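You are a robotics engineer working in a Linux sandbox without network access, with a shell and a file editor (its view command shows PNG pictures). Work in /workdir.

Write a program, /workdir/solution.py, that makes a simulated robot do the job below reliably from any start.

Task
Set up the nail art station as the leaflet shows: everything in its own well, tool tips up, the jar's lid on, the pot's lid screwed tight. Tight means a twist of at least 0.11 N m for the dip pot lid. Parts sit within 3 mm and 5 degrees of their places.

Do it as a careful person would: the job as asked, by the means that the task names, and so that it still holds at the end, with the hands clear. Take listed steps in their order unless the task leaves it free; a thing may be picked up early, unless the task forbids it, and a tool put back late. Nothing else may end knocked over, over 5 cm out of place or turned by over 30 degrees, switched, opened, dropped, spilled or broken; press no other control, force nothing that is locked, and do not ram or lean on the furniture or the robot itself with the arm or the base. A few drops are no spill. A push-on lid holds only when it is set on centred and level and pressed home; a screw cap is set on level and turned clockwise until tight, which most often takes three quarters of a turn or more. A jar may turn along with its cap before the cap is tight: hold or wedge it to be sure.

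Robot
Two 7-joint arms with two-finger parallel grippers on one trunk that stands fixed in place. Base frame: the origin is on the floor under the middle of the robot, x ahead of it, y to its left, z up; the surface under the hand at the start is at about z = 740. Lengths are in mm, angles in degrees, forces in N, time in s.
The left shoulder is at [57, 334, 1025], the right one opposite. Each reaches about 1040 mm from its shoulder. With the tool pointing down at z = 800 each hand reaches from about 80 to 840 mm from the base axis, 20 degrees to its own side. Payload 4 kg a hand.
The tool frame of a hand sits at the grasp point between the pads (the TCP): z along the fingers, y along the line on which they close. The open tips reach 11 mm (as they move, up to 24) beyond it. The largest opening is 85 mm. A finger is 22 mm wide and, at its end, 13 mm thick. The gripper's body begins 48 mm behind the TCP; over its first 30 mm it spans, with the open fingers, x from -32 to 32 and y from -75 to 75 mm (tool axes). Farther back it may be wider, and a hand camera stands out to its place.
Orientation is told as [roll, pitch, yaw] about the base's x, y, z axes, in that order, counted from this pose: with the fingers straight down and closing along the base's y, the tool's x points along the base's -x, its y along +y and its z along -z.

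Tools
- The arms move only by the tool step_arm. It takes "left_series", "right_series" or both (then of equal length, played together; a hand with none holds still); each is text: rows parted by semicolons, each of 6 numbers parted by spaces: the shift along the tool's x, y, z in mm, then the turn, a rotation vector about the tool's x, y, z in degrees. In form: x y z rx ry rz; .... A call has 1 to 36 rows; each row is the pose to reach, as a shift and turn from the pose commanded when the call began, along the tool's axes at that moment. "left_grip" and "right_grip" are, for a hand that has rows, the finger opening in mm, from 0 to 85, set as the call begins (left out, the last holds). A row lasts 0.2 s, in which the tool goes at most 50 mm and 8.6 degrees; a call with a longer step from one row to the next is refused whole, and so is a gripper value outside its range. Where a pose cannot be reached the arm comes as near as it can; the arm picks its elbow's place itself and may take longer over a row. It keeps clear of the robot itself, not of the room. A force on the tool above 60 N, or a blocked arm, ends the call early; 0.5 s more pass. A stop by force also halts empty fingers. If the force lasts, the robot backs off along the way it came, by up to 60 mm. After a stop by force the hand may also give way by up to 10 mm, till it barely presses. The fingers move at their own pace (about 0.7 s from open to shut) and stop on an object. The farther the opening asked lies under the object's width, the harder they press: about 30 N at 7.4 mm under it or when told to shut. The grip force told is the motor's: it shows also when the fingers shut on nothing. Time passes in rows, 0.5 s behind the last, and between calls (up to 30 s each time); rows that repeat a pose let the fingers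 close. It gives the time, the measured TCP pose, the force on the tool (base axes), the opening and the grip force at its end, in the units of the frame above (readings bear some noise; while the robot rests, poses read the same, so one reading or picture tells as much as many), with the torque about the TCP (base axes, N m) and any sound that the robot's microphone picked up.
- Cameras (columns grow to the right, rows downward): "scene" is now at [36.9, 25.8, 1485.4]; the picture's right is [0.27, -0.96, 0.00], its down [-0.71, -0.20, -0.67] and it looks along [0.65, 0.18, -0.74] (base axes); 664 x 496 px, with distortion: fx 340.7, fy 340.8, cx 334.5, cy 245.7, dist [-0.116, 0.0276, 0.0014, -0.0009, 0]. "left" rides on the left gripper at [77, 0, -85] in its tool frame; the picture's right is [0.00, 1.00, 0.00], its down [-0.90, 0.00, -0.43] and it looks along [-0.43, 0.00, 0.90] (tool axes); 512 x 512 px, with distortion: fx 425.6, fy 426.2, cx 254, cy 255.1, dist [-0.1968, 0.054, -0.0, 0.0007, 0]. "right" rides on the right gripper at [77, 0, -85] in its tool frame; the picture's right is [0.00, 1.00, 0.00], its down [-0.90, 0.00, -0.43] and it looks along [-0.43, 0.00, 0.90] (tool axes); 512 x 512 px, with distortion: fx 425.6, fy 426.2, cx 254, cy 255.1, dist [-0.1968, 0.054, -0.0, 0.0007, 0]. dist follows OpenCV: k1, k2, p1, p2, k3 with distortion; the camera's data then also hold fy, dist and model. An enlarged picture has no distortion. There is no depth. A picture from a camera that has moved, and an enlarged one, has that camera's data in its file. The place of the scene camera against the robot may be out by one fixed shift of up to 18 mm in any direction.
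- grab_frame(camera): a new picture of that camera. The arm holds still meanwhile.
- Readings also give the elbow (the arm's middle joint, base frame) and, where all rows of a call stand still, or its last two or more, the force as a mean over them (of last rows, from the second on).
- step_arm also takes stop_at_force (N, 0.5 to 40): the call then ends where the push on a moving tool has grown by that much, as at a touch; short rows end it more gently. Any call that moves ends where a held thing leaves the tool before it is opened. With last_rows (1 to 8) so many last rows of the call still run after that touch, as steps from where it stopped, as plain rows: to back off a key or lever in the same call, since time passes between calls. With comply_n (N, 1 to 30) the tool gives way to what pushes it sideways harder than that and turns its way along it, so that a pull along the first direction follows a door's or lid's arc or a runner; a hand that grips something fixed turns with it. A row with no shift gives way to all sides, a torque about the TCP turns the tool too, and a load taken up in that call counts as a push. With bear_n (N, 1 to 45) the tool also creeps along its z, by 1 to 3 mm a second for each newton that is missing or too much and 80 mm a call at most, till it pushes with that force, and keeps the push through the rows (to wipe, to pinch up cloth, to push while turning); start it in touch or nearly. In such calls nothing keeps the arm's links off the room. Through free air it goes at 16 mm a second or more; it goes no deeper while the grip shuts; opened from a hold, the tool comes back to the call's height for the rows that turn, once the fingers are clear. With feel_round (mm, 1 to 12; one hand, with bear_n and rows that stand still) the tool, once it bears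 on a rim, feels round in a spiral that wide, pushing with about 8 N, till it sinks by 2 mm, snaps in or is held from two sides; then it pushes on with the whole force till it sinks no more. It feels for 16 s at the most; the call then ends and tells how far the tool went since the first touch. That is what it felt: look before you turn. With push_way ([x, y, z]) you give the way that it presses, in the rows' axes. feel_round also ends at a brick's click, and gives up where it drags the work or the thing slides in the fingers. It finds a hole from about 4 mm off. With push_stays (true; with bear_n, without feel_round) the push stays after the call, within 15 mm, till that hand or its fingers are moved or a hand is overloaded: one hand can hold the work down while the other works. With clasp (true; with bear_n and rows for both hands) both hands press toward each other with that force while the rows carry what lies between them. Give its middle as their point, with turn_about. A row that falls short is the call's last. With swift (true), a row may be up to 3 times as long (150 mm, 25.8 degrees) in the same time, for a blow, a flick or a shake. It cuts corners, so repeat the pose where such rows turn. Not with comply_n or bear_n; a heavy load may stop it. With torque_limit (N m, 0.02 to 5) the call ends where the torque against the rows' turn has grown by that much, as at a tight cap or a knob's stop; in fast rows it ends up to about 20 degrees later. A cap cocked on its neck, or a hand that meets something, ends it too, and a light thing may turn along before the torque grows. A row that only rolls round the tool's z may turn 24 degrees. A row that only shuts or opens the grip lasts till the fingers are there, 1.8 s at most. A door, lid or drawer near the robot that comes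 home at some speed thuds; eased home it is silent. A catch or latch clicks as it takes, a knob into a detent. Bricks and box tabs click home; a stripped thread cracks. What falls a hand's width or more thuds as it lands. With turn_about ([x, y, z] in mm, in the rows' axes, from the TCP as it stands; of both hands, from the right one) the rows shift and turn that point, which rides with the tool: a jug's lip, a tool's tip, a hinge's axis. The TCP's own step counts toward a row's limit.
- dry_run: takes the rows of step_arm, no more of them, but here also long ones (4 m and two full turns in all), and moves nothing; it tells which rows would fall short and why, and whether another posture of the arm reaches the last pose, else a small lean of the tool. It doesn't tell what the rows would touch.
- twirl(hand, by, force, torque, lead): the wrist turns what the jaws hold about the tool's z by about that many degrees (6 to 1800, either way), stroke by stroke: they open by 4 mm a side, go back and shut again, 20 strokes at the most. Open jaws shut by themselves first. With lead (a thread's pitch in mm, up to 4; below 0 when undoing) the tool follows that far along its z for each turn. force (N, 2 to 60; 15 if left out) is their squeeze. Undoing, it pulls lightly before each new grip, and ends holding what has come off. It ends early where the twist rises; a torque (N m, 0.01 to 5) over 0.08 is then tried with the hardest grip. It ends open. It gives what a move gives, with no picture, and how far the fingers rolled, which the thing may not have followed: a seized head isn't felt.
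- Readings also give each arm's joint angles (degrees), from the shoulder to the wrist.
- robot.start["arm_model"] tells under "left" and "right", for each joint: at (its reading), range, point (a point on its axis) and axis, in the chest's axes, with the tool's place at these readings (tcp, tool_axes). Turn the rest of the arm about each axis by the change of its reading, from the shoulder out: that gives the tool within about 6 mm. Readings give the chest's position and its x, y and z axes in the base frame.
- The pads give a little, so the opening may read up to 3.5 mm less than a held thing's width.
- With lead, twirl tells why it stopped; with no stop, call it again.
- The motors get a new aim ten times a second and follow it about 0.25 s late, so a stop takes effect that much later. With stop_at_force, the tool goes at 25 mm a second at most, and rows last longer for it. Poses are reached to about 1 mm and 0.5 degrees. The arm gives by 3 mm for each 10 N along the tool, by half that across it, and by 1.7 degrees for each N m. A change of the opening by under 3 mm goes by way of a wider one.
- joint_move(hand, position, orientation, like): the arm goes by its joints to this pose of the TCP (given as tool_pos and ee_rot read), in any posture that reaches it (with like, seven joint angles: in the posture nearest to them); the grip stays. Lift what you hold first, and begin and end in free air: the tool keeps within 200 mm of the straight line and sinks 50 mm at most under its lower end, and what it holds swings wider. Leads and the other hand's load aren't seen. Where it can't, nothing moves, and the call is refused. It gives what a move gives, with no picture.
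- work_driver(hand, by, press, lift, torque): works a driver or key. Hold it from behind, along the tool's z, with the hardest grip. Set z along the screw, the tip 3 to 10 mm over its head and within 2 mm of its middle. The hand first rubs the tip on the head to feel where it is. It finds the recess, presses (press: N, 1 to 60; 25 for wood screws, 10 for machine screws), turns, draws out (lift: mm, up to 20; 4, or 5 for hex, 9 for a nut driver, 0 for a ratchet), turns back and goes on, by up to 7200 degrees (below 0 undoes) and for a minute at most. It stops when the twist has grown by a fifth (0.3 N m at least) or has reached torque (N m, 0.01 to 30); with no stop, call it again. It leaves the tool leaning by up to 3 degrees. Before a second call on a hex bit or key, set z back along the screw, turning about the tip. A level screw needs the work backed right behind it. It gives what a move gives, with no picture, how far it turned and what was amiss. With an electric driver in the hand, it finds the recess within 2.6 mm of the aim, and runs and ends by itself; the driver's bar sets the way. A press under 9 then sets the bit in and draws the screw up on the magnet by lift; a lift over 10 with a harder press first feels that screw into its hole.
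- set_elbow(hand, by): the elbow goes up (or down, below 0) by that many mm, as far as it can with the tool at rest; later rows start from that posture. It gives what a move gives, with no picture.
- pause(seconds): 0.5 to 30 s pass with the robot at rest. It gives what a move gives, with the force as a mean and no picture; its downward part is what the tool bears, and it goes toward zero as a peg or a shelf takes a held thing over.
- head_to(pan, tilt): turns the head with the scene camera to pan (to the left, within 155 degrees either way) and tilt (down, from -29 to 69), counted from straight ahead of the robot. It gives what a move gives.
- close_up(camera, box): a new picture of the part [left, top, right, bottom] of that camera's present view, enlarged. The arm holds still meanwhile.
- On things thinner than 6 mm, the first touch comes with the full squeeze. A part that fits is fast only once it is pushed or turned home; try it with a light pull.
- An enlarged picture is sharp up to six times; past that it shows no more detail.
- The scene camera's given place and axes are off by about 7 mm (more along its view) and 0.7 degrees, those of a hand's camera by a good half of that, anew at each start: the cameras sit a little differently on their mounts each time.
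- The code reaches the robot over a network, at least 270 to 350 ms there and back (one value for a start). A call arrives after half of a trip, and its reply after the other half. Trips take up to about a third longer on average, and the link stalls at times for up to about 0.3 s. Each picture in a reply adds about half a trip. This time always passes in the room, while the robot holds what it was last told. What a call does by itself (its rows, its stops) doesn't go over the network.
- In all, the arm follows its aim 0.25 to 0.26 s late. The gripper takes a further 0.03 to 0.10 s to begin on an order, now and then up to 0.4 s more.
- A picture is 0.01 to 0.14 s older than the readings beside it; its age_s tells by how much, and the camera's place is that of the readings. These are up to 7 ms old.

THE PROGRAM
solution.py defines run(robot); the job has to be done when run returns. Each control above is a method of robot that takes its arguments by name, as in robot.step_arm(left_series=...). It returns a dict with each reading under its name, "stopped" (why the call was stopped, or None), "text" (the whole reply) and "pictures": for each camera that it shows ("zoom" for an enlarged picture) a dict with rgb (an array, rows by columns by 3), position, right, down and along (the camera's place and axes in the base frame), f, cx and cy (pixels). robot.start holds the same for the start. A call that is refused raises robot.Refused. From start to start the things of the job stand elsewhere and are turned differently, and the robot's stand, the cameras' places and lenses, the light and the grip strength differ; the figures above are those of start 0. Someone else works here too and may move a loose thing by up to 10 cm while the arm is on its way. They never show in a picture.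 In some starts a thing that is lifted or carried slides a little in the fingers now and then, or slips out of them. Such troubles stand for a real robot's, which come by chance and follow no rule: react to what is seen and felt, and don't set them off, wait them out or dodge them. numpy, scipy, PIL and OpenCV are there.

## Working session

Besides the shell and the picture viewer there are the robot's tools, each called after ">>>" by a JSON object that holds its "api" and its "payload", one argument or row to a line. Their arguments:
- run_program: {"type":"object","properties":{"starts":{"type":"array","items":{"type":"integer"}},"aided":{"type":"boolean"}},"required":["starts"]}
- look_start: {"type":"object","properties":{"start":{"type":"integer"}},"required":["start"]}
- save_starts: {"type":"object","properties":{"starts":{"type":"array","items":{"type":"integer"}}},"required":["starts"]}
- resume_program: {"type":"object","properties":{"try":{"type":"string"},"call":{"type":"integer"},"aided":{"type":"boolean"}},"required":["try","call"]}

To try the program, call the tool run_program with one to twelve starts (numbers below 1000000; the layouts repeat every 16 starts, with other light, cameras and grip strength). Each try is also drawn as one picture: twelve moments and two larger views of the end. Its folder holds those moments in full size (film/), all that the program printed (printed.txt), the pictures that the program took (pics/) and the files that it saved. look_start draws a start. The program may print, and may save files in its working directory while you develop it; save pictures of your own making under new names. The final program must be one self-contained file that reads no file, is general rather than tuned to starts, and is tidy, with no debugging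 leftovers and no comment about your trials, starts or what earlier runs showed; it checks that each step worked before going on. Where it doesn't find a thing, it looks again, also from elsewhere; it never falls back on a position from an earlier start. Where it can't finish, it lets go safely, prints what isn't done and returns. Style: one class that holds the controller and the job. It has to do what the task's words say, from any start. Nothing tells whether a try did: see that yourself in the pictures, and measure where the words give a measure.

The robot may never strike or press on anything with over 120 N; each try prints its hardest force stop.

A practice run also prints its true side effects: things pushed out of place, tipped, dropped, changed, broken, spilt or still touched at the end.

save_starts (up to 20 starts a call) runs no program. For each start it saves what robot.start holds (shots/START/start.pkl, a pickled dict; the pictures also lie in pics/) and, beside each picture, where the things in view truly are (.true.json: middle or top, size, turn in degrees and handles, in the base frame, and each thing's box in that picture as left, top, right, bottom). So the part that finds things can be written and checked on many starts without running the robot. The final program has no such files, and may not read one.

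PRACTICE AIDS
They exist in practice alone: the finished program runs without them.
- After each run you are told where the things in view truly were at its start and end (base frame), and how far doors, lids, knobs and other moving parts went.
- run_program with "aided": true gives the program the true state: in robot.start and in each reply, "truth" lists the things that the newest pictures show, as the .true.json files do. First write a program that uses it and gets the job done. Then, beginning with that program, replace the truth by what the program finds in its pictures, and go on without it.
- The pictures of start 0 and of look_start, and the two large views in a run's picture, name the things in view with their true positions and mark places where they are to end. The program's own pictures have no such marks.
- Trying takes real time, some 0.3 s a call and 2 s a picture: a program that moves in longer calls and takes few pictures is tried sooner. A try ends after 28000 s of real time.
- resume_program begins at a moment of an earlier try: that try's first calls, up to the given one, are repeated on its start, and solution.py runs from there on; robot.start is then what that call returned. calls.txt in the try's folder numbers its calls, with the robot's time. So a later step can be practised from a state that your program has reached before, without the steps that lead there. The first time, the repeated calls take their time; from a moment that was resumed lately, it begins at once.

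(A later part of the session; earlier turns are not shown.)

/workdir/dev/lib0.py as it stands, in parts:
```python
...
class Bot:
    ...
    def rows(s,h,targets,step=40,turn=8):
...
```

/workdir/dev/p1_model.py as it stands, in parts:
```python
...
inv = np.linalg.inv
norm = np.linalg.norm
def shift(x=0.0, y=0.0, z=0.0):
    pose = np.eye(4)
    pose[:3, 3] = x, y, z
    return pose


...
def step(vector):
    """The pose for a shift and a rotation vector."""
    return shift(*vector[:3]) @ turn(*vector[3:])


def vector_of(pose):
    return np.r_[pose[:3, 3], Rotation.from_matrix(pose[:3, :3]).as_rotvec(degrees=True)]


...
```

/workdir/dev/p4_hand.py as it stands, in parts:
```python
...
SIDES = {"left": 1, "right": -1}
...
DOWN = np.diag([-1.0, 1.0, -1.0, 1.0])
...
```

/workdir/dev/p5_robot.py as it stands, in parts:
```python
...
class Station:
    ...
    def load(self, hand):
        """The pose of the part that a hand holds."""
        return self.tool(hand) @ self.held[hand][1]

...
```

View /workdir/runs/010_start1/film.png

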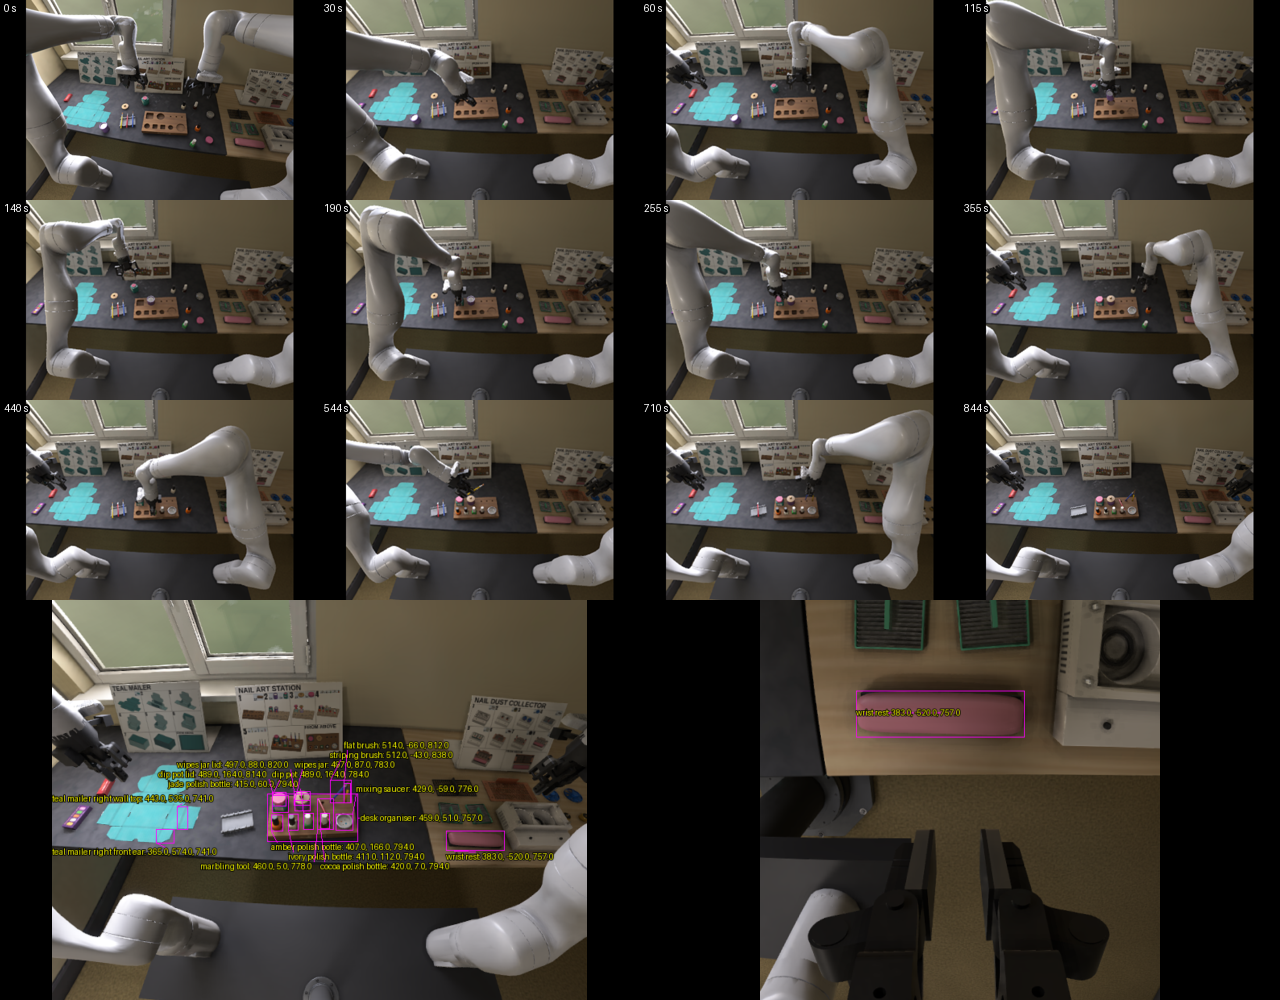

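```bash
cd /workdir; grep -v '^   \.' runs/010_start1/trace.txt | grep -v -e ' find ' -e 'choose' | cut -c1-170 | sed -n '5,200p' | sed 's/ t[0-9]* r[0-9]*//' | awk 'NR<=112'; tail -1 runs/010_start1/trace.txt | cut -c1-50
```

```text
36 sight jar 0.51 [346.9, 448.9, 740.0]@0.4 err[-0.1, -0.1, -0.0] true@-177.0/0
40 sight jar 0.49 [346.4, 448.9, 740.0]@-0.4 err[-0.6, -0.1, -0.0] true@-177.0/0
46 load jar [0.1, -0.1, -0.0] [0.0, -0.0, 0.3] err[-0.3, -0.1, -0.3] true@158.0/0
46 organiser [-0.1, -0.3, -0.0, 0.0, 0.0, -0.0]
51 insert touched=True short=0.31
54 in place jar score=0.94 support=0.92 error=[0.7, 0.6, 0.0, 0.0, 0.0, 0.1]
57 sight pot 0.80 [626.1, 231.0, 740.0]@42.5 err[0.1, 0.0, -0.0] true@42.0/0
60 sight pot 0.41 [626.4, 231.3, 740.0]@41.9 err[0.4, 0.3, -0.0] true@42.0/0
63 sight pot 0.84 [626.4, 230.4, 740.0]@43.1 err[0.4, -0.6, -0.0] true@42.0/0
66 sight pot 1.16 [626.5, 231.6, 740.0]@41.9 err[0.5, 0.6, -0.0] true@42.0/0
68 sight pot 1.51 [625.5, 230.5, 740.0]@42.5 err[-0.5, -0.5, -0.0] true@42.0/0
72 sight pot 0.58 [625.7, 231.1, 740.0]@-137.5 err[-0.3, 0.1, -0.0] true@42.0/0
79 load pot [0.5, -0.2, -0.0] [-0.0, 0.0, -0.4] err[-0.3, -1.2, -0.6] true@96.0/0
79 organiser [0.6, 0.1, -0.0, 0.0, 0.0, -0.1]
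82 insert touched=True short=-0.09
85 in place pot score=0.84 support=0.88 error=[-0.7, 0.3, 0.0, 0.0, 0.0, 0.4]
87 sight jar lid 1.03 [559.4, 382.5, 740.0]@-1.1 err[0.4, -0.5, -0.0] true@81.0/0
91 sight jar lid 0.31 [559.1, 382.5, 740.0]@-0.8 err[0.1, -0.5, -0.0] true@81.0/0
96 load jar lid [-0.5, -0.3, -0.0] [0.0, -0.0, 0.0] err[0.3, 0.6, -0.0] true@26.0/1
96 organiser [-1.5, 0.7, -0.0, 0.0, 0.0, 0.1]
99 insert touched=True short=-0.20
103 in place jar lid score=0.62 support=0.87 error=[-0.2, -0.4, 0.0, 0.0, 0.0, 0.0]
106 sight pot lid 2.61 [378.2, -251.6, 740.0]@-0.3 err[0.2, 1.4, -0.0] true@118.0/0
110 sight pot lid 0.31 [378.2, -251.9, 740.0]@-0.9 err[0.2, 1.1, -0.0] true@118.0/0
116 load pot lid [-0.0, -0.1, -0.0] [0.0, -0.0, 0.0] err[-1.4, 0.1, -0.8] true@139.0/0
116 organiser [0.8, -1.0, -0.0, 0.0, 0.0, -0.0]
121 lid touch height=4.61
122 lid borne height=4.51
123 twirl stopped=the twist at the wrist rose to the torque asked for height=1.21 text=t: 300.5
left_tool_pos: [489.1, 164.8, 834.3]
left_ee_rot: [-0.6, -0.4, 25.0]
left_contact_force: [-0.6, 0.1, 0.3]
left_mean force: [0.21, -0.2, -0.16]
left_moment: [0.04, 0.0, 0.03]
left_width: 68.6
left_grasp_force: 0.0
left_joint angles: [-7.2, 43.5, -44.8, 100.6, 38.3, 51.6, 100.6]
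left_elbow: [
126 in place pot lid score=0.90 support=0.86 error=[0.3, 0.5, 0.0, 0.0, 0.0, 0.3]
129 sight saucer 1.83 [581.7, -281.6, 740.0]@0.8 err[-0.3, -0.6, -0.0] true@25.0/0
132 sight saucer 0.84 [581.9, -282.4, 740.0]@23.6 err[-0.1, -1.4, -0.0] true@25.0/0
139 load saucer [-0.4, 0.4, -0.0] [0.0, -0.0, -0.1] err[-0.8, 0.0, -0.4] true@-84.0/0
139 organiser [-0.5, 0.5, -0.4, 0.0, 0.0, 0.1]
141 insert touched=True short=2.23
144 in place saucer score=0.66 support=0.70 error=[-0.5, -1.2, 0.0, 0.0, 0.0, 7.3]
147 sight cocoa 1.54 [630.4, -165.2, 740.0]@-2.2 err[-0.6, -0.2, -0.0] true@76.0/0
150 sight cocoa 0.61 [629.9, -165.0, 740.0]@1.8 err[-1.1, -0.0, -0.0] true@76.0/0
157 load cocoa [0.7, 0.4, -0.6] [-0.6, 0.6, -0.0] err[-0.3, -0.4, -0.0] true@110.0/2
157 organiser [0.9, -0.0, 0.0, 0.0, 0.0, 0.1]
162 insert touched=True short=18.80
165 load cocoa [0.0, -0.0, 0.0] [-0.0, 0.0, 0.0] err[-0.4, -0.2, 0.1] true@111.0/2
165 organiser [0.1, -0.3, 0.0, 0.0, 0.0, 0.1]
170 insert touched=True short=2.60
173 load cocoa [0.0, 0.1, 0.0] [-0.0, 0.0, 0.0] err[0.2, 0.0, 0.9] true@111.0/1
173 organiser [-0.2, 0.4, 0.0, 0.0, 0.0, -0.0]
175 insert touched=True short=2.50
178 load cocoa [-0.0, 0.0, 0.0] [0.0, 0.0, 0.1] err[-1.2, 0.1, -1.4] true@111.0/1
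178 organiser [-0.8, -0.7, -0.0, 0.0, 0.0, -0.3]
183 insert touched=True short=2.70
186 load cocoa [-0.0, 0.0, 0.0] [0.0, -0.0, 0.1] err[-1.0, -0.6, -0.4] true@110.0/1
186 organiser [0.8, 0.4, 0.0, 0.0, 0.0, 0.3]
189 insert touched=True short=2.40
192 in place cocoa score=0.69 support=0.80 error=[-2.3, -1.5, 0.0, 0.0, 0.0, -2.5]
195 sight jade 1.56 [334.1, -141.4, 740.0]@54.8 err[0.1, -0.4, -0.0] true@-125.0/0
198 sight jade 0.17 [334.0, -141.4, 740.0]@54.8 err[-0.0, -0.4, -0.0] true@-125.0/0
204 load jade [1.2, -0.5, 0.5] [0.5, 1.9, -0.4] err[0.4, -0.5, -1.4] true@-85.0/2
204 organiser [-0.5, 0.6, 0.0, 0.0, 0.0, 0.0]
207 insert touched=True short=2.14
210 in place jade score=0.83 support=0.85 error=[-1.3, 0.8, 0.0, 0.0, 0.0, 0.1]
213 sight ivory 0.53 [622.7, -73.8, 740.0]@57.3 err[-0.3, -0.8, -0.0] true@147.0/0
217 sight ivory 0.47 [622.7, -74.3, 740.0]@58.1 err[-0.3, -1.3, -0.0] true@147.0/0
224 load ivory [-0.0, 0.4, -0.0] [-0.0, 0.0, 0.4] err[0.7, -0.1, -0.6] true@-175.0/0
224 organiser [0.2, 0.0, 0.0, 0.0, 0.0, -0.1]
229 insert touched=True short=2.12
232 in place ivory score=0.85 support=0.90 error=[-0.6, 1.1, -0.0, 0.0, 0.0, -0.8]
235 sight amber 0.86 [447.6, -176.5, 740.0]@13.3 err[-0.4, -0.5, -0.0] true@-53.0/0
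238 sight amber 0.05 [447.6, -176.6, 740.0]@10.1 err[-0.4, -0.6, -0.0] true@-53.0/0
245 load amber [0.0, 0.4, 0.0] [0.0, 0.0, 0.0] err[-0.0, -1.0, -0.0] true@-14.0/0
245 organiser [0.7, 0.4, 0.0, 0.0, 0.0, 0.0]
250 insert touched=True short=2.51
253 load amber [1.2, -0.3, 0.8] [0.5, 2.0, -0.0] err[0.1, -0.9, 0.1] true@-14.0/1
253 organiser [-0.2, -0.1, 0.0, 0.0, 0.0, -0.0]
256 insert touched=True short=1.96
259 in place amber score=0.86 support=0.90 error=[-0.5, 0.7, -0.0, 0.0, 0.0, 0.2]
263 sight flat brush 2.85 [365.9, 340.6, 755.4]@16.6/90.0 err[-0.3, 0.3, -2.6] true@-74.0/90
266 sight flat brush 4.54 [364.7, 340.3, 751.0]@16.5/90.0 err[-1.5, -0.1, -7.0] true@-74.0/90
273 load flat brush [0.1, -1.3, -0.0] [0.0, 0.0, 0.7] err[0.6, -3.7, -6.2] true@-180.0/45
288 load flat brush [-9.4, -0.1, 1.6] [0.1, -5.6, 0.0] err[3.6, 0.5, -3.2] true@-85.0/0
288 organiser [0.0, -1.6, 0.0, 0.0, 0.0, 0.1]
293 insert touched=True short=21.03
296 load flat brush [-0.0, 0.0, -0.0] [0.0, 0.0, 0.0] err[4.5, 0.9, -3.2] true@-85.0/6
296 organiser [-0.7, -0.1, 0.0, 0.0, 0.0, 0.0]
300 insert touched=True short=21.03
303 load flat brush [0.1, -0.0, 0.0] [0.0, 0.0, 0.2] err[4.2, 0.2, -4.0] true@-85.0/6
303 organiser [0.5, -0.0, -0.0, 0.0, 0.0, -0.1]
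308 insert touched=True short=20.84
311 load flat brush [-0.1, -0.1, -0.0] [0.0, 0.0, 0.0] err[4.1, 0.3, -3.7] true@-85.0/6
311 organiser [0.3, 0.0, 0.0, 0.0, 0.0, -0.1]
314 insert touched=False short=-0.87
317 in place flat brush score=0.56 support=0.72 error=[-0.6, -0.1, -0.0, 0.0, 0.0, -2.1]
321 sight striping brush 1.75 [388.5, 263.4, 756.4]@16.7/90.0 err[-0.4, 0.5, -1.6] true@-74.0/90
324 sight striping brush 3.48 [387.0, 263.0, 753.3]@16.5/90.0 err[-1.9, -0.1, -4.7] true@-74.0/90
331 load striping brush [0.1, -0.4, -0.0] [0.0, 0.0, 0.0] err[0.2, -1.6, -4.7] true@179.0/45
343 load striping brush [-14.0, 0.6, 0.2] [-0.3, -8.5, -0.2] err[0.9, 0.9, -2.9] true@-10.0/0
343 organiser [-0.4, 1.1, 0.0, 0.0, 0.0, -0.1]
346 insert touched=True short=23.35
349 load striping brush [-3.7, -0.1, 4.9] [-0.1, -2.2, -0.1] err[-0.2, 0.5, -7.7] true@-11.0/9
349 organiser [0.5, 0.1, 0.0, 0.0, 0.0, 0.1]
353 insert touched=True short=17.27
356 load striping brush [-0.0, 0.1, 0.0] [-0.0, -0.0, -0.3] err[0.1, 1.2, -8.4] true@5.0/11
356 organiser [-0.4, -0.2, 0.0, 0.0, 0.0, -0.1]
360 insert touched=True short=17.66
454 t842 r723 SETBACK marbling tool it was not fou
```

```bash
cd /workdir
cat > dev/t12.py <<'EOF'
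exec(open('/workdir/dev/v.py').read())
mv=pickle.load(open(sys.argv[1]+'/moves.pkl','rb'))
def T(r,h):
    p=shift(*r[h+'_tool_pos']);p[:3,:3]=Rotation.from_euler('xyz',r[h+'_ee_rot'],degrees=True).as_matrix();return p@DOWN
st=pickle.load(open('shots/1/start.pkl','rb'))
cmd={h:T(st,h) for h in SIDES}; last=dict(cmd); rows=[]
for n,k,h,a,r in mv:
    if k=='step_arm':
        v=np.array(a[h+'_series'].split(';')[-1].split(),float)
        want=last[h]@step(v); cmd[h]=cmd[h]@step(v); got=T(r,h)
        if not r['stopped']:
            rows.append((n,h,norm(v[:3]),norm(v[3:]),(got-want)[:3,3],(got-cmd[h])[:3,3],(want-last[h])[:3,3],vector_of(got@inv(want))[3:],a.get('stop_at_force')))
        else: cmd[h]=got
    for x in SIDES: last[x]=T(r,x)
for r in rows[20:62]: print(r[0],r[1][0],'d',r[6].round(1),'%.0f'%r[3],'err',r[4].round(1),'vs cmd',r[5].round(1),r[7].round(2),r[8] or '')
for lo,hi in((.1,1.5),(1.5,3),(3,6),(6,20),(20,70),(70,150),(150,999)):
    e=np.array([r[4] for r in rows if lo<=r[2]<hi]); print(lo,hi,len(e),e.mean(0).round(2),e.std(0).round(2))
print([r['text'][-420:] for n,k,h,a,r in mv if k=='twirl'])
EOF
python3 dev/t12.py runs/010_start1
```

```text
35 l d [-2.   0.3  2.3] 0 err [-1.3  0.3  0.2] vs cmd [ 1.2 -0.8 -1.6] [ 0.2  -0.2   0.05] 
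37 l d [ 1.7 -0.6 -0.2] 1 err [-0.   0.1  0.3] vs cmd [ 1.2 -0.8 -1.3] [-0.3   0.2  -0.04] 
38 l d [  0.   -0.1 -62.3] 0 err [-1.1  2.7  0.6] vs cmd [-0.1  1.7 -0.7] [ 0.1   0.   -0.04] 
39 l d [ 1.1 -2.7 -0.6] 0 err [-0.7  0.3 -0.1] vs cmd [-0.8  2.  -0.7] [ 0.2  -0.1  -0.04] 
41 l d [  0.2  -0.3 -37.9] 1 err [ 0.1 -1.2  0.9] vs cmd [-0.7  0.9  0.2] [-0.4  -0.1  -0.16] 5
43 l d [0. 0. 0.] 0 err [0.  0.1 0.2] vs cmd [-0.7  1.   0.4] [ 0.1 -0.   0. ] 
44 l d [ 150.  -360.7   92. ] 25 err [-1.5  0.2 -4.8] vs cmd [-3.1  1.  -3.4] [ 0.31 -0.04  0.03] 
45 l d [ 1.5 -0.2 -3.2] 0 err [ 1.5 -0.2  1.7] vs cmd [-1.5  0.8 -1.7] [-0.36 -0.05  0.03] 
47 l d [ -2.    0.1 -48.7] 0 err [ 0.7 -0.5  0.8] vs cmd [-0.7  0.1 -0.9] [ 0.22  0.   -0.24] 
48 l d [-0.7  0.5 -0.8] 0 err [0.7 0.8 0.8] vs cmd [ 0.   0.9 -0.1] [0.22 0.01 0.36] 
49 l d [-0.7 -0.7 -0.8] 0 err [-0.7 -0.3  0.4] vs cmd [-0.7  0.6  0.4] [-0.36 -0.05 -0.14] 
50 l d [ 0.7  0.2 -0.4] 0 err [ 0.3 -0.3 -0.4] vs cmd [-0.4  0.3 -0. ] [ 0.27  0.1  -0.14] 
52 l d [0. 0. 0.] 0 err [ 1.3 -0.9 -0.2] vs cmd [ 1.3 -0.9 -0.2] [0. 0. 0.] 
53 l d [  0.1   0.3 100. ] 0 err [-2.  -0.3  1. ] vs cmd [-0.7 -1.2  0.8] [0. 0. 0.] 
55 l d [130.7 145.1 -17.8] 67 err [ 3.2 -0.1 -0.2] vs cmd [ 2.5 -1.3  0.6] [-0.13  0.43  0.21] 
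56 l d [-3.2  0.1  0.2] 0 err [-1.4  0.  -0.6] vs cmd [ 1.1 -1.2  0.1] [-0.01 -0.28  0.11] 
58 l d [-21.1 -20.6  22.3] 159 err [-1.8  0.5 -1.4] vs cmd [-0.6 -0.9 -1.2] [ 0.06  0.06 -0.35] 
59 l d [-1.  -3.3  4.4] 21 err [1.1 1.  0.7] vs cmd [ 0.6  0.1 -0.4] [ 0.34 -0.09  0.29] 
61 l d [ 0.9 28.7 -0.4] 164 err [-1.1 -1.7 -0.7] vs cmd [-0.7 -1.6 -1. ] [-0.4  -0.11 -0.11] 
62 l d [ 1.8 20.   0.4] 105 err [-0.3  0.5  0.6] vs cmd [-1.  -1.1 -0.4] [-0.06  0.07  0.06] 
64 l d [ 41.8 -46.7  -0.6] 164 err [-0.1  0.7 -1.1] vs cmd [-1.  -0.3 -1.5] [ 0.15  0.26 -0.19] 
65 l d [ 3.9 -4.9  1.1] 15 err [0.7 0.2 0.9] vs cmd [-0.3 -0.  -0.6] [ 0.06 -0.07  0.09] 
67 l d [ 1.6 47.9 -0.9] 89 err [-0.1  0.3  0.1] vs cmd [-0.5  0.2 -0.5] [-0.    0.    0.05] 
69 l d [-26.  -23.8 -24.8] 15 err [-1.6  1.8 -0.5] vs cmd [-2.1  1.9 -0.8] [-0.29 -0.13 -0.01] 
70 l d [  1.6  -1.8 -53.5] 0 err [ 1.5 -3.3  0.8] vs cmd [-0.7 -1.6  0. ] [ 0.22  0.06 -0.01] 
71 l d [-1.5  3.3 -0.8] 0 err [-0.9  0.8 -1.3] vs cmd [-1.5 -0.9 -1.3] [ 0.22  0.06 -0.01] 
73 l d [ 1.1 -0.2  1.3] 0 err [ 0.7 -0.6  0.8] vs cmd [-0.8 -1.4 -0.4] [-0.28  0.01 -0.04] 
74 l d [ -0.7   0.6 -46.8] 0 err [-0.8  1.1 -0.7] vs cmd [-1.9 -0.4 -1.1] [-0.21  0.08 -0.04] 5
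76 l d [0. 0. 0.] 0 err [ 0.3 -0.2  1.1] vs cmd [-1.6 -0.6 -0. ] [ 0.35 -0.09  0.3 ] 
77 l d [-136.4  -67.1   92. ] 53 err [2.4 0.2 0. ] vs cmd [ 1.7 -1.3  0.6] [ 0.11 -0.09 -0.36] 
78 l d [-2.4 -0.2 -8. ] 0 err [-1.9 -1.1 -1.6] vs cmd [-0.2 -2.4 -0.9] [-0.3  -0.03  0.14] 
80 l d [  2.4   0.  -45.4] 1 err [-0.5  1.5  0.6] vs cmd [-0.9 -1.1 -0.3] [0.19 0.12 0.23] 
81 l d [ 0.5 -1.5 -0.6] 0 err [-0.5  0.4  0. ] vs cmd [-1.4 -0.7 -0.3] [-0.31  0.07 -0.37] 
83 l d [0. 0. 0.] 0 err [ 0.1 -0.1 -0.1] vs cmd [ 0.1 -0.1 -0.1] [ 0. -0. -0.] 
84 l d [  0.2  -0.2 100. ] 0 err [-0.9  0.1  1.2] vs cmd [-0.8 -0.   1.1] [-0.1  -0.01 -0.  ] 
86 l d [ 69.2 218.9 -25.6] 65 err [ 1.8 -1.8  0.5] vs cmd [ 1.  -1.9  1.2] [ 0.05 -0.08 -0.22] 
88 l d [-0.8  1.7 -0.5] 1 err [-0.4  0.6 -0.1] vs cmd [ 0.6 -1.3  1.1] [ 0.05 -0.09  0.47] 
89 l d [  0.4  -0.6 -72.4] 0 err [-4.1  0.8 -3. ] vs cmd [-3.2 -0.4 -1.9] [ 0.09  0.05 -0.03] 
90 l d [ 4.1 -0.8  3. ] 0 err [ 0.7 -0.4  0.8] vs cmd [-2.5 -0.8 -1.1] [ 0.09  0.05 -0.03] 
92 l d [ -1.    0.4 -28.3] 0 err [2.3 1.2 0.7] vs cmd [-0.2  0.5 -0.5] [ 0.09  0.05 -0.26] 5
94 l d [0. 0. 0.] 0 err [-0.1  0.1  0.8] vs cmd [-0.3  0.6  0.3] [-0.53 -0.07  0.  ] 
95 l d [ -62.7 -297.4  122. ] 55 err [ 0.9 -0.2  2. ] vs cmd [0.  1.1 3.7] [ 0.23 -0.22  0.19] 
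0.1 1.5 45 [-0.13  0.05  0.2 ] [0.48 0.53 0.68]
1.5 3 34 [0.03 0.   0.11] [0.62 0.5  0.56]
3 6 33 [-0.06  0.12  0.23] [0.83 0.7  0.8 ]
6 20 28 [-0.16 -0.29  0.07] [0.66 0.78 1.7 ]
20 70 75 [ 0.17 -0.04 -0.04] [1.09 1.08 1.12]
70 150 32 [-0.7  -0.12  0.06] [1.34 1.08 1.81]
150 999 41 [ 0.58  0.12 -0.54] [1.93 1.24 2.12]
['-0.14, 0.01, -0.12]\nright_moment: [-0.01, -0.01, -0.01]\nright_width: 85.2\nright_grasp_force: 0.0\nright_joint angles: [-12.6, 10.4, 24.9, 93.0, -4.3, 77.2, 38.2]\nright_elbow: [130.7, -354.6, 1437.5]\nchest position: [-0.1, -0.0, 1024.9]\nchest axes: [[1.0, 0.0, 0.0], [0.0, 1.0, 0.0], [0.0, 0.0, 1.0]]\nhead pan, tilt: [3.1, 55.0]\nfingers rolled: 532.0\nstrokes: 5\nstopped: the twist at the wrist rose to the torque asked for']
```

```bash
cd /workdir/dev; cat build.sh; wc -l p*.py tail.py; cat p1_model.py p2_parts.py
```

```text
#!/bin/bash
cd /workdir
cat dev/p1_model.py dev/p2_parts.py dev/p3_vision.py dev/p4_hand.py dev/p5_robot.py > solution.py
[ "$1" = final ] || cat dev/tail.py >> solution.py
[ -n "$1" -a "$1" != final ] && cat "$1" >> solution.py
python3 -c "import ast;ast.parse(open('/workdir/solution.py').read())"
  127 p1_model.py
   58 p2_parts.py
  383 p3_vision.py
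   81 p4_hand.py
  680 p5_robot.py
   68 tail.py
 1397 total
"""Sets up the nail art station as its leaflet shows.

Lengths are in mm and angles in degrees.  A pose is a 4 x 4 matrix; a part's own frame has its
origin in the middle of its underside and z along its axis.
"""
from functools import lru_cache
from itertools import product
from types import SimpleNamespace

import cv2
import numpy as np
from scipy.spatial import ConvexHull, cKDTree
from scipy.spatial.transform import Rotation

# ---------------------------------------------------------------------------------- geometry

UP = np.array([0.0, 0.0, 1.0])
inv = np.linalg.inv
norm = np.linalg.norm


def shift(x=0.0, y=0.0, z=0.0):
    pose = np.eye(4)
    pose[:3, 3] = x, y, z
    return pose


def turn(x=0.0, y=0.0, z=0.0):
    """The turn by a rotation vector."""
    pose = np.eye(4)
    pose[:3, :3] = Rotation.from_rotvec([x, y, z], degrees=True).as_matrix()
    return pose


def step(vector):
    """The pose for a shift and a rotation vector."""
    return shift(*vector[:3]) @ turn(*vector[3:])


def vector_of(pose):
    return np.r_[pose[:3, 3], Rotation.from_matrix(pose[:3, :3]).as_rotvec(degrees=True)]


def apply(pose, points):
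    return np.asarray(points, float) @ pose[:3, :3].T + pose[:3, 3]


def wrap(angle, period=360.0):
    return (angle + period / 2) % period - period / 2


def bearing(way):
    return np.degrees(np.arctan2(way[1], way[0]))


def angle_between(a, b):
    return np.degrees(np.arctan2(norm(np.cross(a, b)), np.dot(a, b)))


def ramp(value, zero, one):
    return np.clip((value - zero) / (one - zero), 0.0, 1.0)


def grid(reach, pitch):
    """Level offsets within a circle."""
    line = np.arange(-(reach // pitch), reach // pitch + 1) * pitch
    spots = np.stack(np.meshgrid(line, line, [0.0]), -1).reshape(-1, 3)
    return spots[norm(spots, axis=1) <= reach + 1e-6]


# ------------------------------------------------------------------------------------ shapes


def ring(z, size, power=2.0, centre=(0.0, 0.0)):
    """A level circle; with a higher power, a square with rounded corners."""
    angle = np.linspace(0, 2 * np.pi, 40, endpoint=False)
    cos, sin = np.cos(angle), np.sin(angle)
    radius = size / (abs(cos) ** power + abs(sin) ** power) ** (1 / power)
    return np.c_[centre[0] + radius * cos, centre[1] + radius * sin, 0 * angle + z]


def rectangle(z, half_x, half_y, centre=(0.0, 0.0)):
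    signs = np.array([[1, 1], [-1, 1], [-1, -1], [1, -1]])
    return np.c_[signs * [half_x, half_y] + centre, [z] * 4]


def solid(colour, *loops):
    """The convex body round these loops of points."""
    corners = np.vstack(loops).astype(float)
    hull = ConvexHull(corners)
    middle = (corners.min(0) + corners.max(0)) / 2
    return SimpleNamespace(colour=colour, corners=corners, faces=corners[hull.simplices], middle=middle,
                           planes=np.unique(hull.equations.round(4), axis=0),
                           reach=norm(corners - middle, axis=1).max())


def lathe(colour, *profile):
    return solid(colour, *(ring(*section) for section in profile))


def skin(body):
    """Points spread over a body's surface."""
    pitch = np.clip(body.reach / 8, 6, 12)
    count = int(2 * body.reach / pitch) + 1
    shares = np.array([(a, b, count - a - b) for a in range(count + 1) for b in range(count + 1 - a)])
    points = np.vstack([body.corners, *(shares / count @ body.faces)])
    return points[np.unique(np.round(points / pitch), axis=0, return_index=True)[1]]


def part(solids, rims=(), square=False, **facts):
    """A part: its convex bodies, the one of its telling colour first, and its sharp edges."""
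    corners = np.vstack([body.corners for body in solids])
    return SimpleNamespace(solids=solids, rims=rims, corners=corners, height=corners[:, 2].max(),
                           radius=norm(corners[:, :2], axis=1).max(), square=square,
                           skin=np.vstack([skin(body) for body in solids]), **facts)


def gap(bodies, pose, points):
    """The least distance, or somewhat less, from these points to the bodies at this pose."""
    local, least = apply(inv(pose), points), 50.0
    for body in bodies:
        near = local[(abs(local - body.middle) < body.reach + least).all(1)]
        if len(near):
            least = min(least, (near @ body.planes[:, :3].T + body.planes[:, 3]).max(1).min())
    return least


# ------------------------------------------------------------------------------- the station

DESK = 740.0        # the desk's height until it has been measured
WORK_AREA = (230, 920, -540, 680)
TOP = 34.0          # the organiser's height
WELLS = {           # middle, half size and depth of each well in the organiser's frame
    "jar": (-32.3, 40.4, 27.2, 20), "pot": (-110.0, 40.4, 26.3, 22),
    "saucer": (107.3, -39.8, 29.2, 9), "cocoa": (39.6, -41.6, 16.2, 20),
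    "jade": (-12.4, -41.5, 16.3, 20), "ivory": (-64.4, -41.5, 16.3, 20),
    "amber": (-118.0, -41.5, 18.7, 20), "flat brush": (119.6, 45.2, 4.9, 26),
    "striping brush": (79.6, 45.2, 4.9, 26), "marbling tool": (39.6, 45.2, 4.9, 26),
}
ORGANISER = part(
    [solid("wood", rectangle(0, 150, 80), rectangle(TOP, 150, 80))],
    [rectangle(TOP, size, size, (x, y)) if name in ("pot", "jade", "ivory") else ring(TOP, size, 2, (x, y))
     for name, (x, y, size, _) in WELLS.items()])
LEAFLET = part([solid("paper", rectangle(0, 210, 1.5), rectangle(265, 210, 1.5, (0, 135)))])
REST = part([solid(None, rectangle(0, 36, 56), rectangle(18, 36, 56))])


def bottle(colour, cap, size, power):
    body = lathe(colour, (4, size, power), (27.5, size, power), (33, size - 1.4, power), (36.4, 11.5))
    return part([body, lathe(cap, (36.4, 10.85), (73, 9.7), (76, 9))], [ring(76, 9)], square=power > 2,
                tips=43, width=21, period=90 if power > 2 else None, waist=17, girth=2 * size)


def tool(colour, length, period=None):
    head = [lathe("steel", (100, 3.8), (118, 2.3)), lathe(None, (118, 1.5), (length, 1))]
    return part([lathe(colour, (0, 3.2), (1.5, 4), (100, 4)), *head],
                tips=77, width=8, period=period, waist=48, girth=8)


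# tips: how far above its underside a part is gripped, and width: how wide it is there.
# waist and girth: the same for a part that lies on its side.
# period: the turn after which it looks the same in the leaflet (None: any turn).
PARTS = {
    "jar": part([lathe("purple", (0, 25.3), (1.2, 26), (58, 26))], [ring(58, 26), ring(58, 23.1)],
                tips=34, width=52, period=None, waist=14, girth=52),
    "pot": part([lathe("teal", (0, 24.1, 5), (1.6, 25, 5), (50.5, 25, 5), (54.4, 22.4, 5)),
                 lathe("teal", (54.4, 19.4), (64, 19.4))], [ring(64, 19.4), ring(63.5, 17.5)],
                square=True, tips=32, width=50, period=360, waist=14, girth=50),
    "jar lid": part([lathe("beech", (7.4, 27), (12.7, 27)), lathe("beech", (12.7, 6.7), (28.5, 8), (30, 5.7))],
                    [ring(12.7, 27)], tips=16.5, width=16, period=None),
    "pot lid": part([lathe("pink", (0, 23.8), (12.3, 23.8), (14, 22.7))], [ring(14, 22.7)],
                    tips=3.5, width=47, period=None),
    "saucer": part([lathe("cream", (2, 28.3), (18, 28.3))], [ring(18, 28.3), ring(18, 24.9)],
                   tips=11, width=56, period=360),
    "cocoa": bottle("brown", "white", 15, 2),
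    "jade": bottle("green", "white", 15, 4.1),
    "ivory": bottle("cream", "black", 15, 4.1),
    "amber": bottle("orange", "black", 17.5, 2),
    "flat brush": tool("yellow", 131, 180),
    "striping brush": tool("blue", 140),
    "marbling tool": tool("red", 134),
}
TOOLS = ("flat brush", "striping brush", "marbling tool")
LIDS = {"jar lid": ("jar", 51.0), "pot lid": ("pot", 55.0)}     # what each closes, and at which height
```

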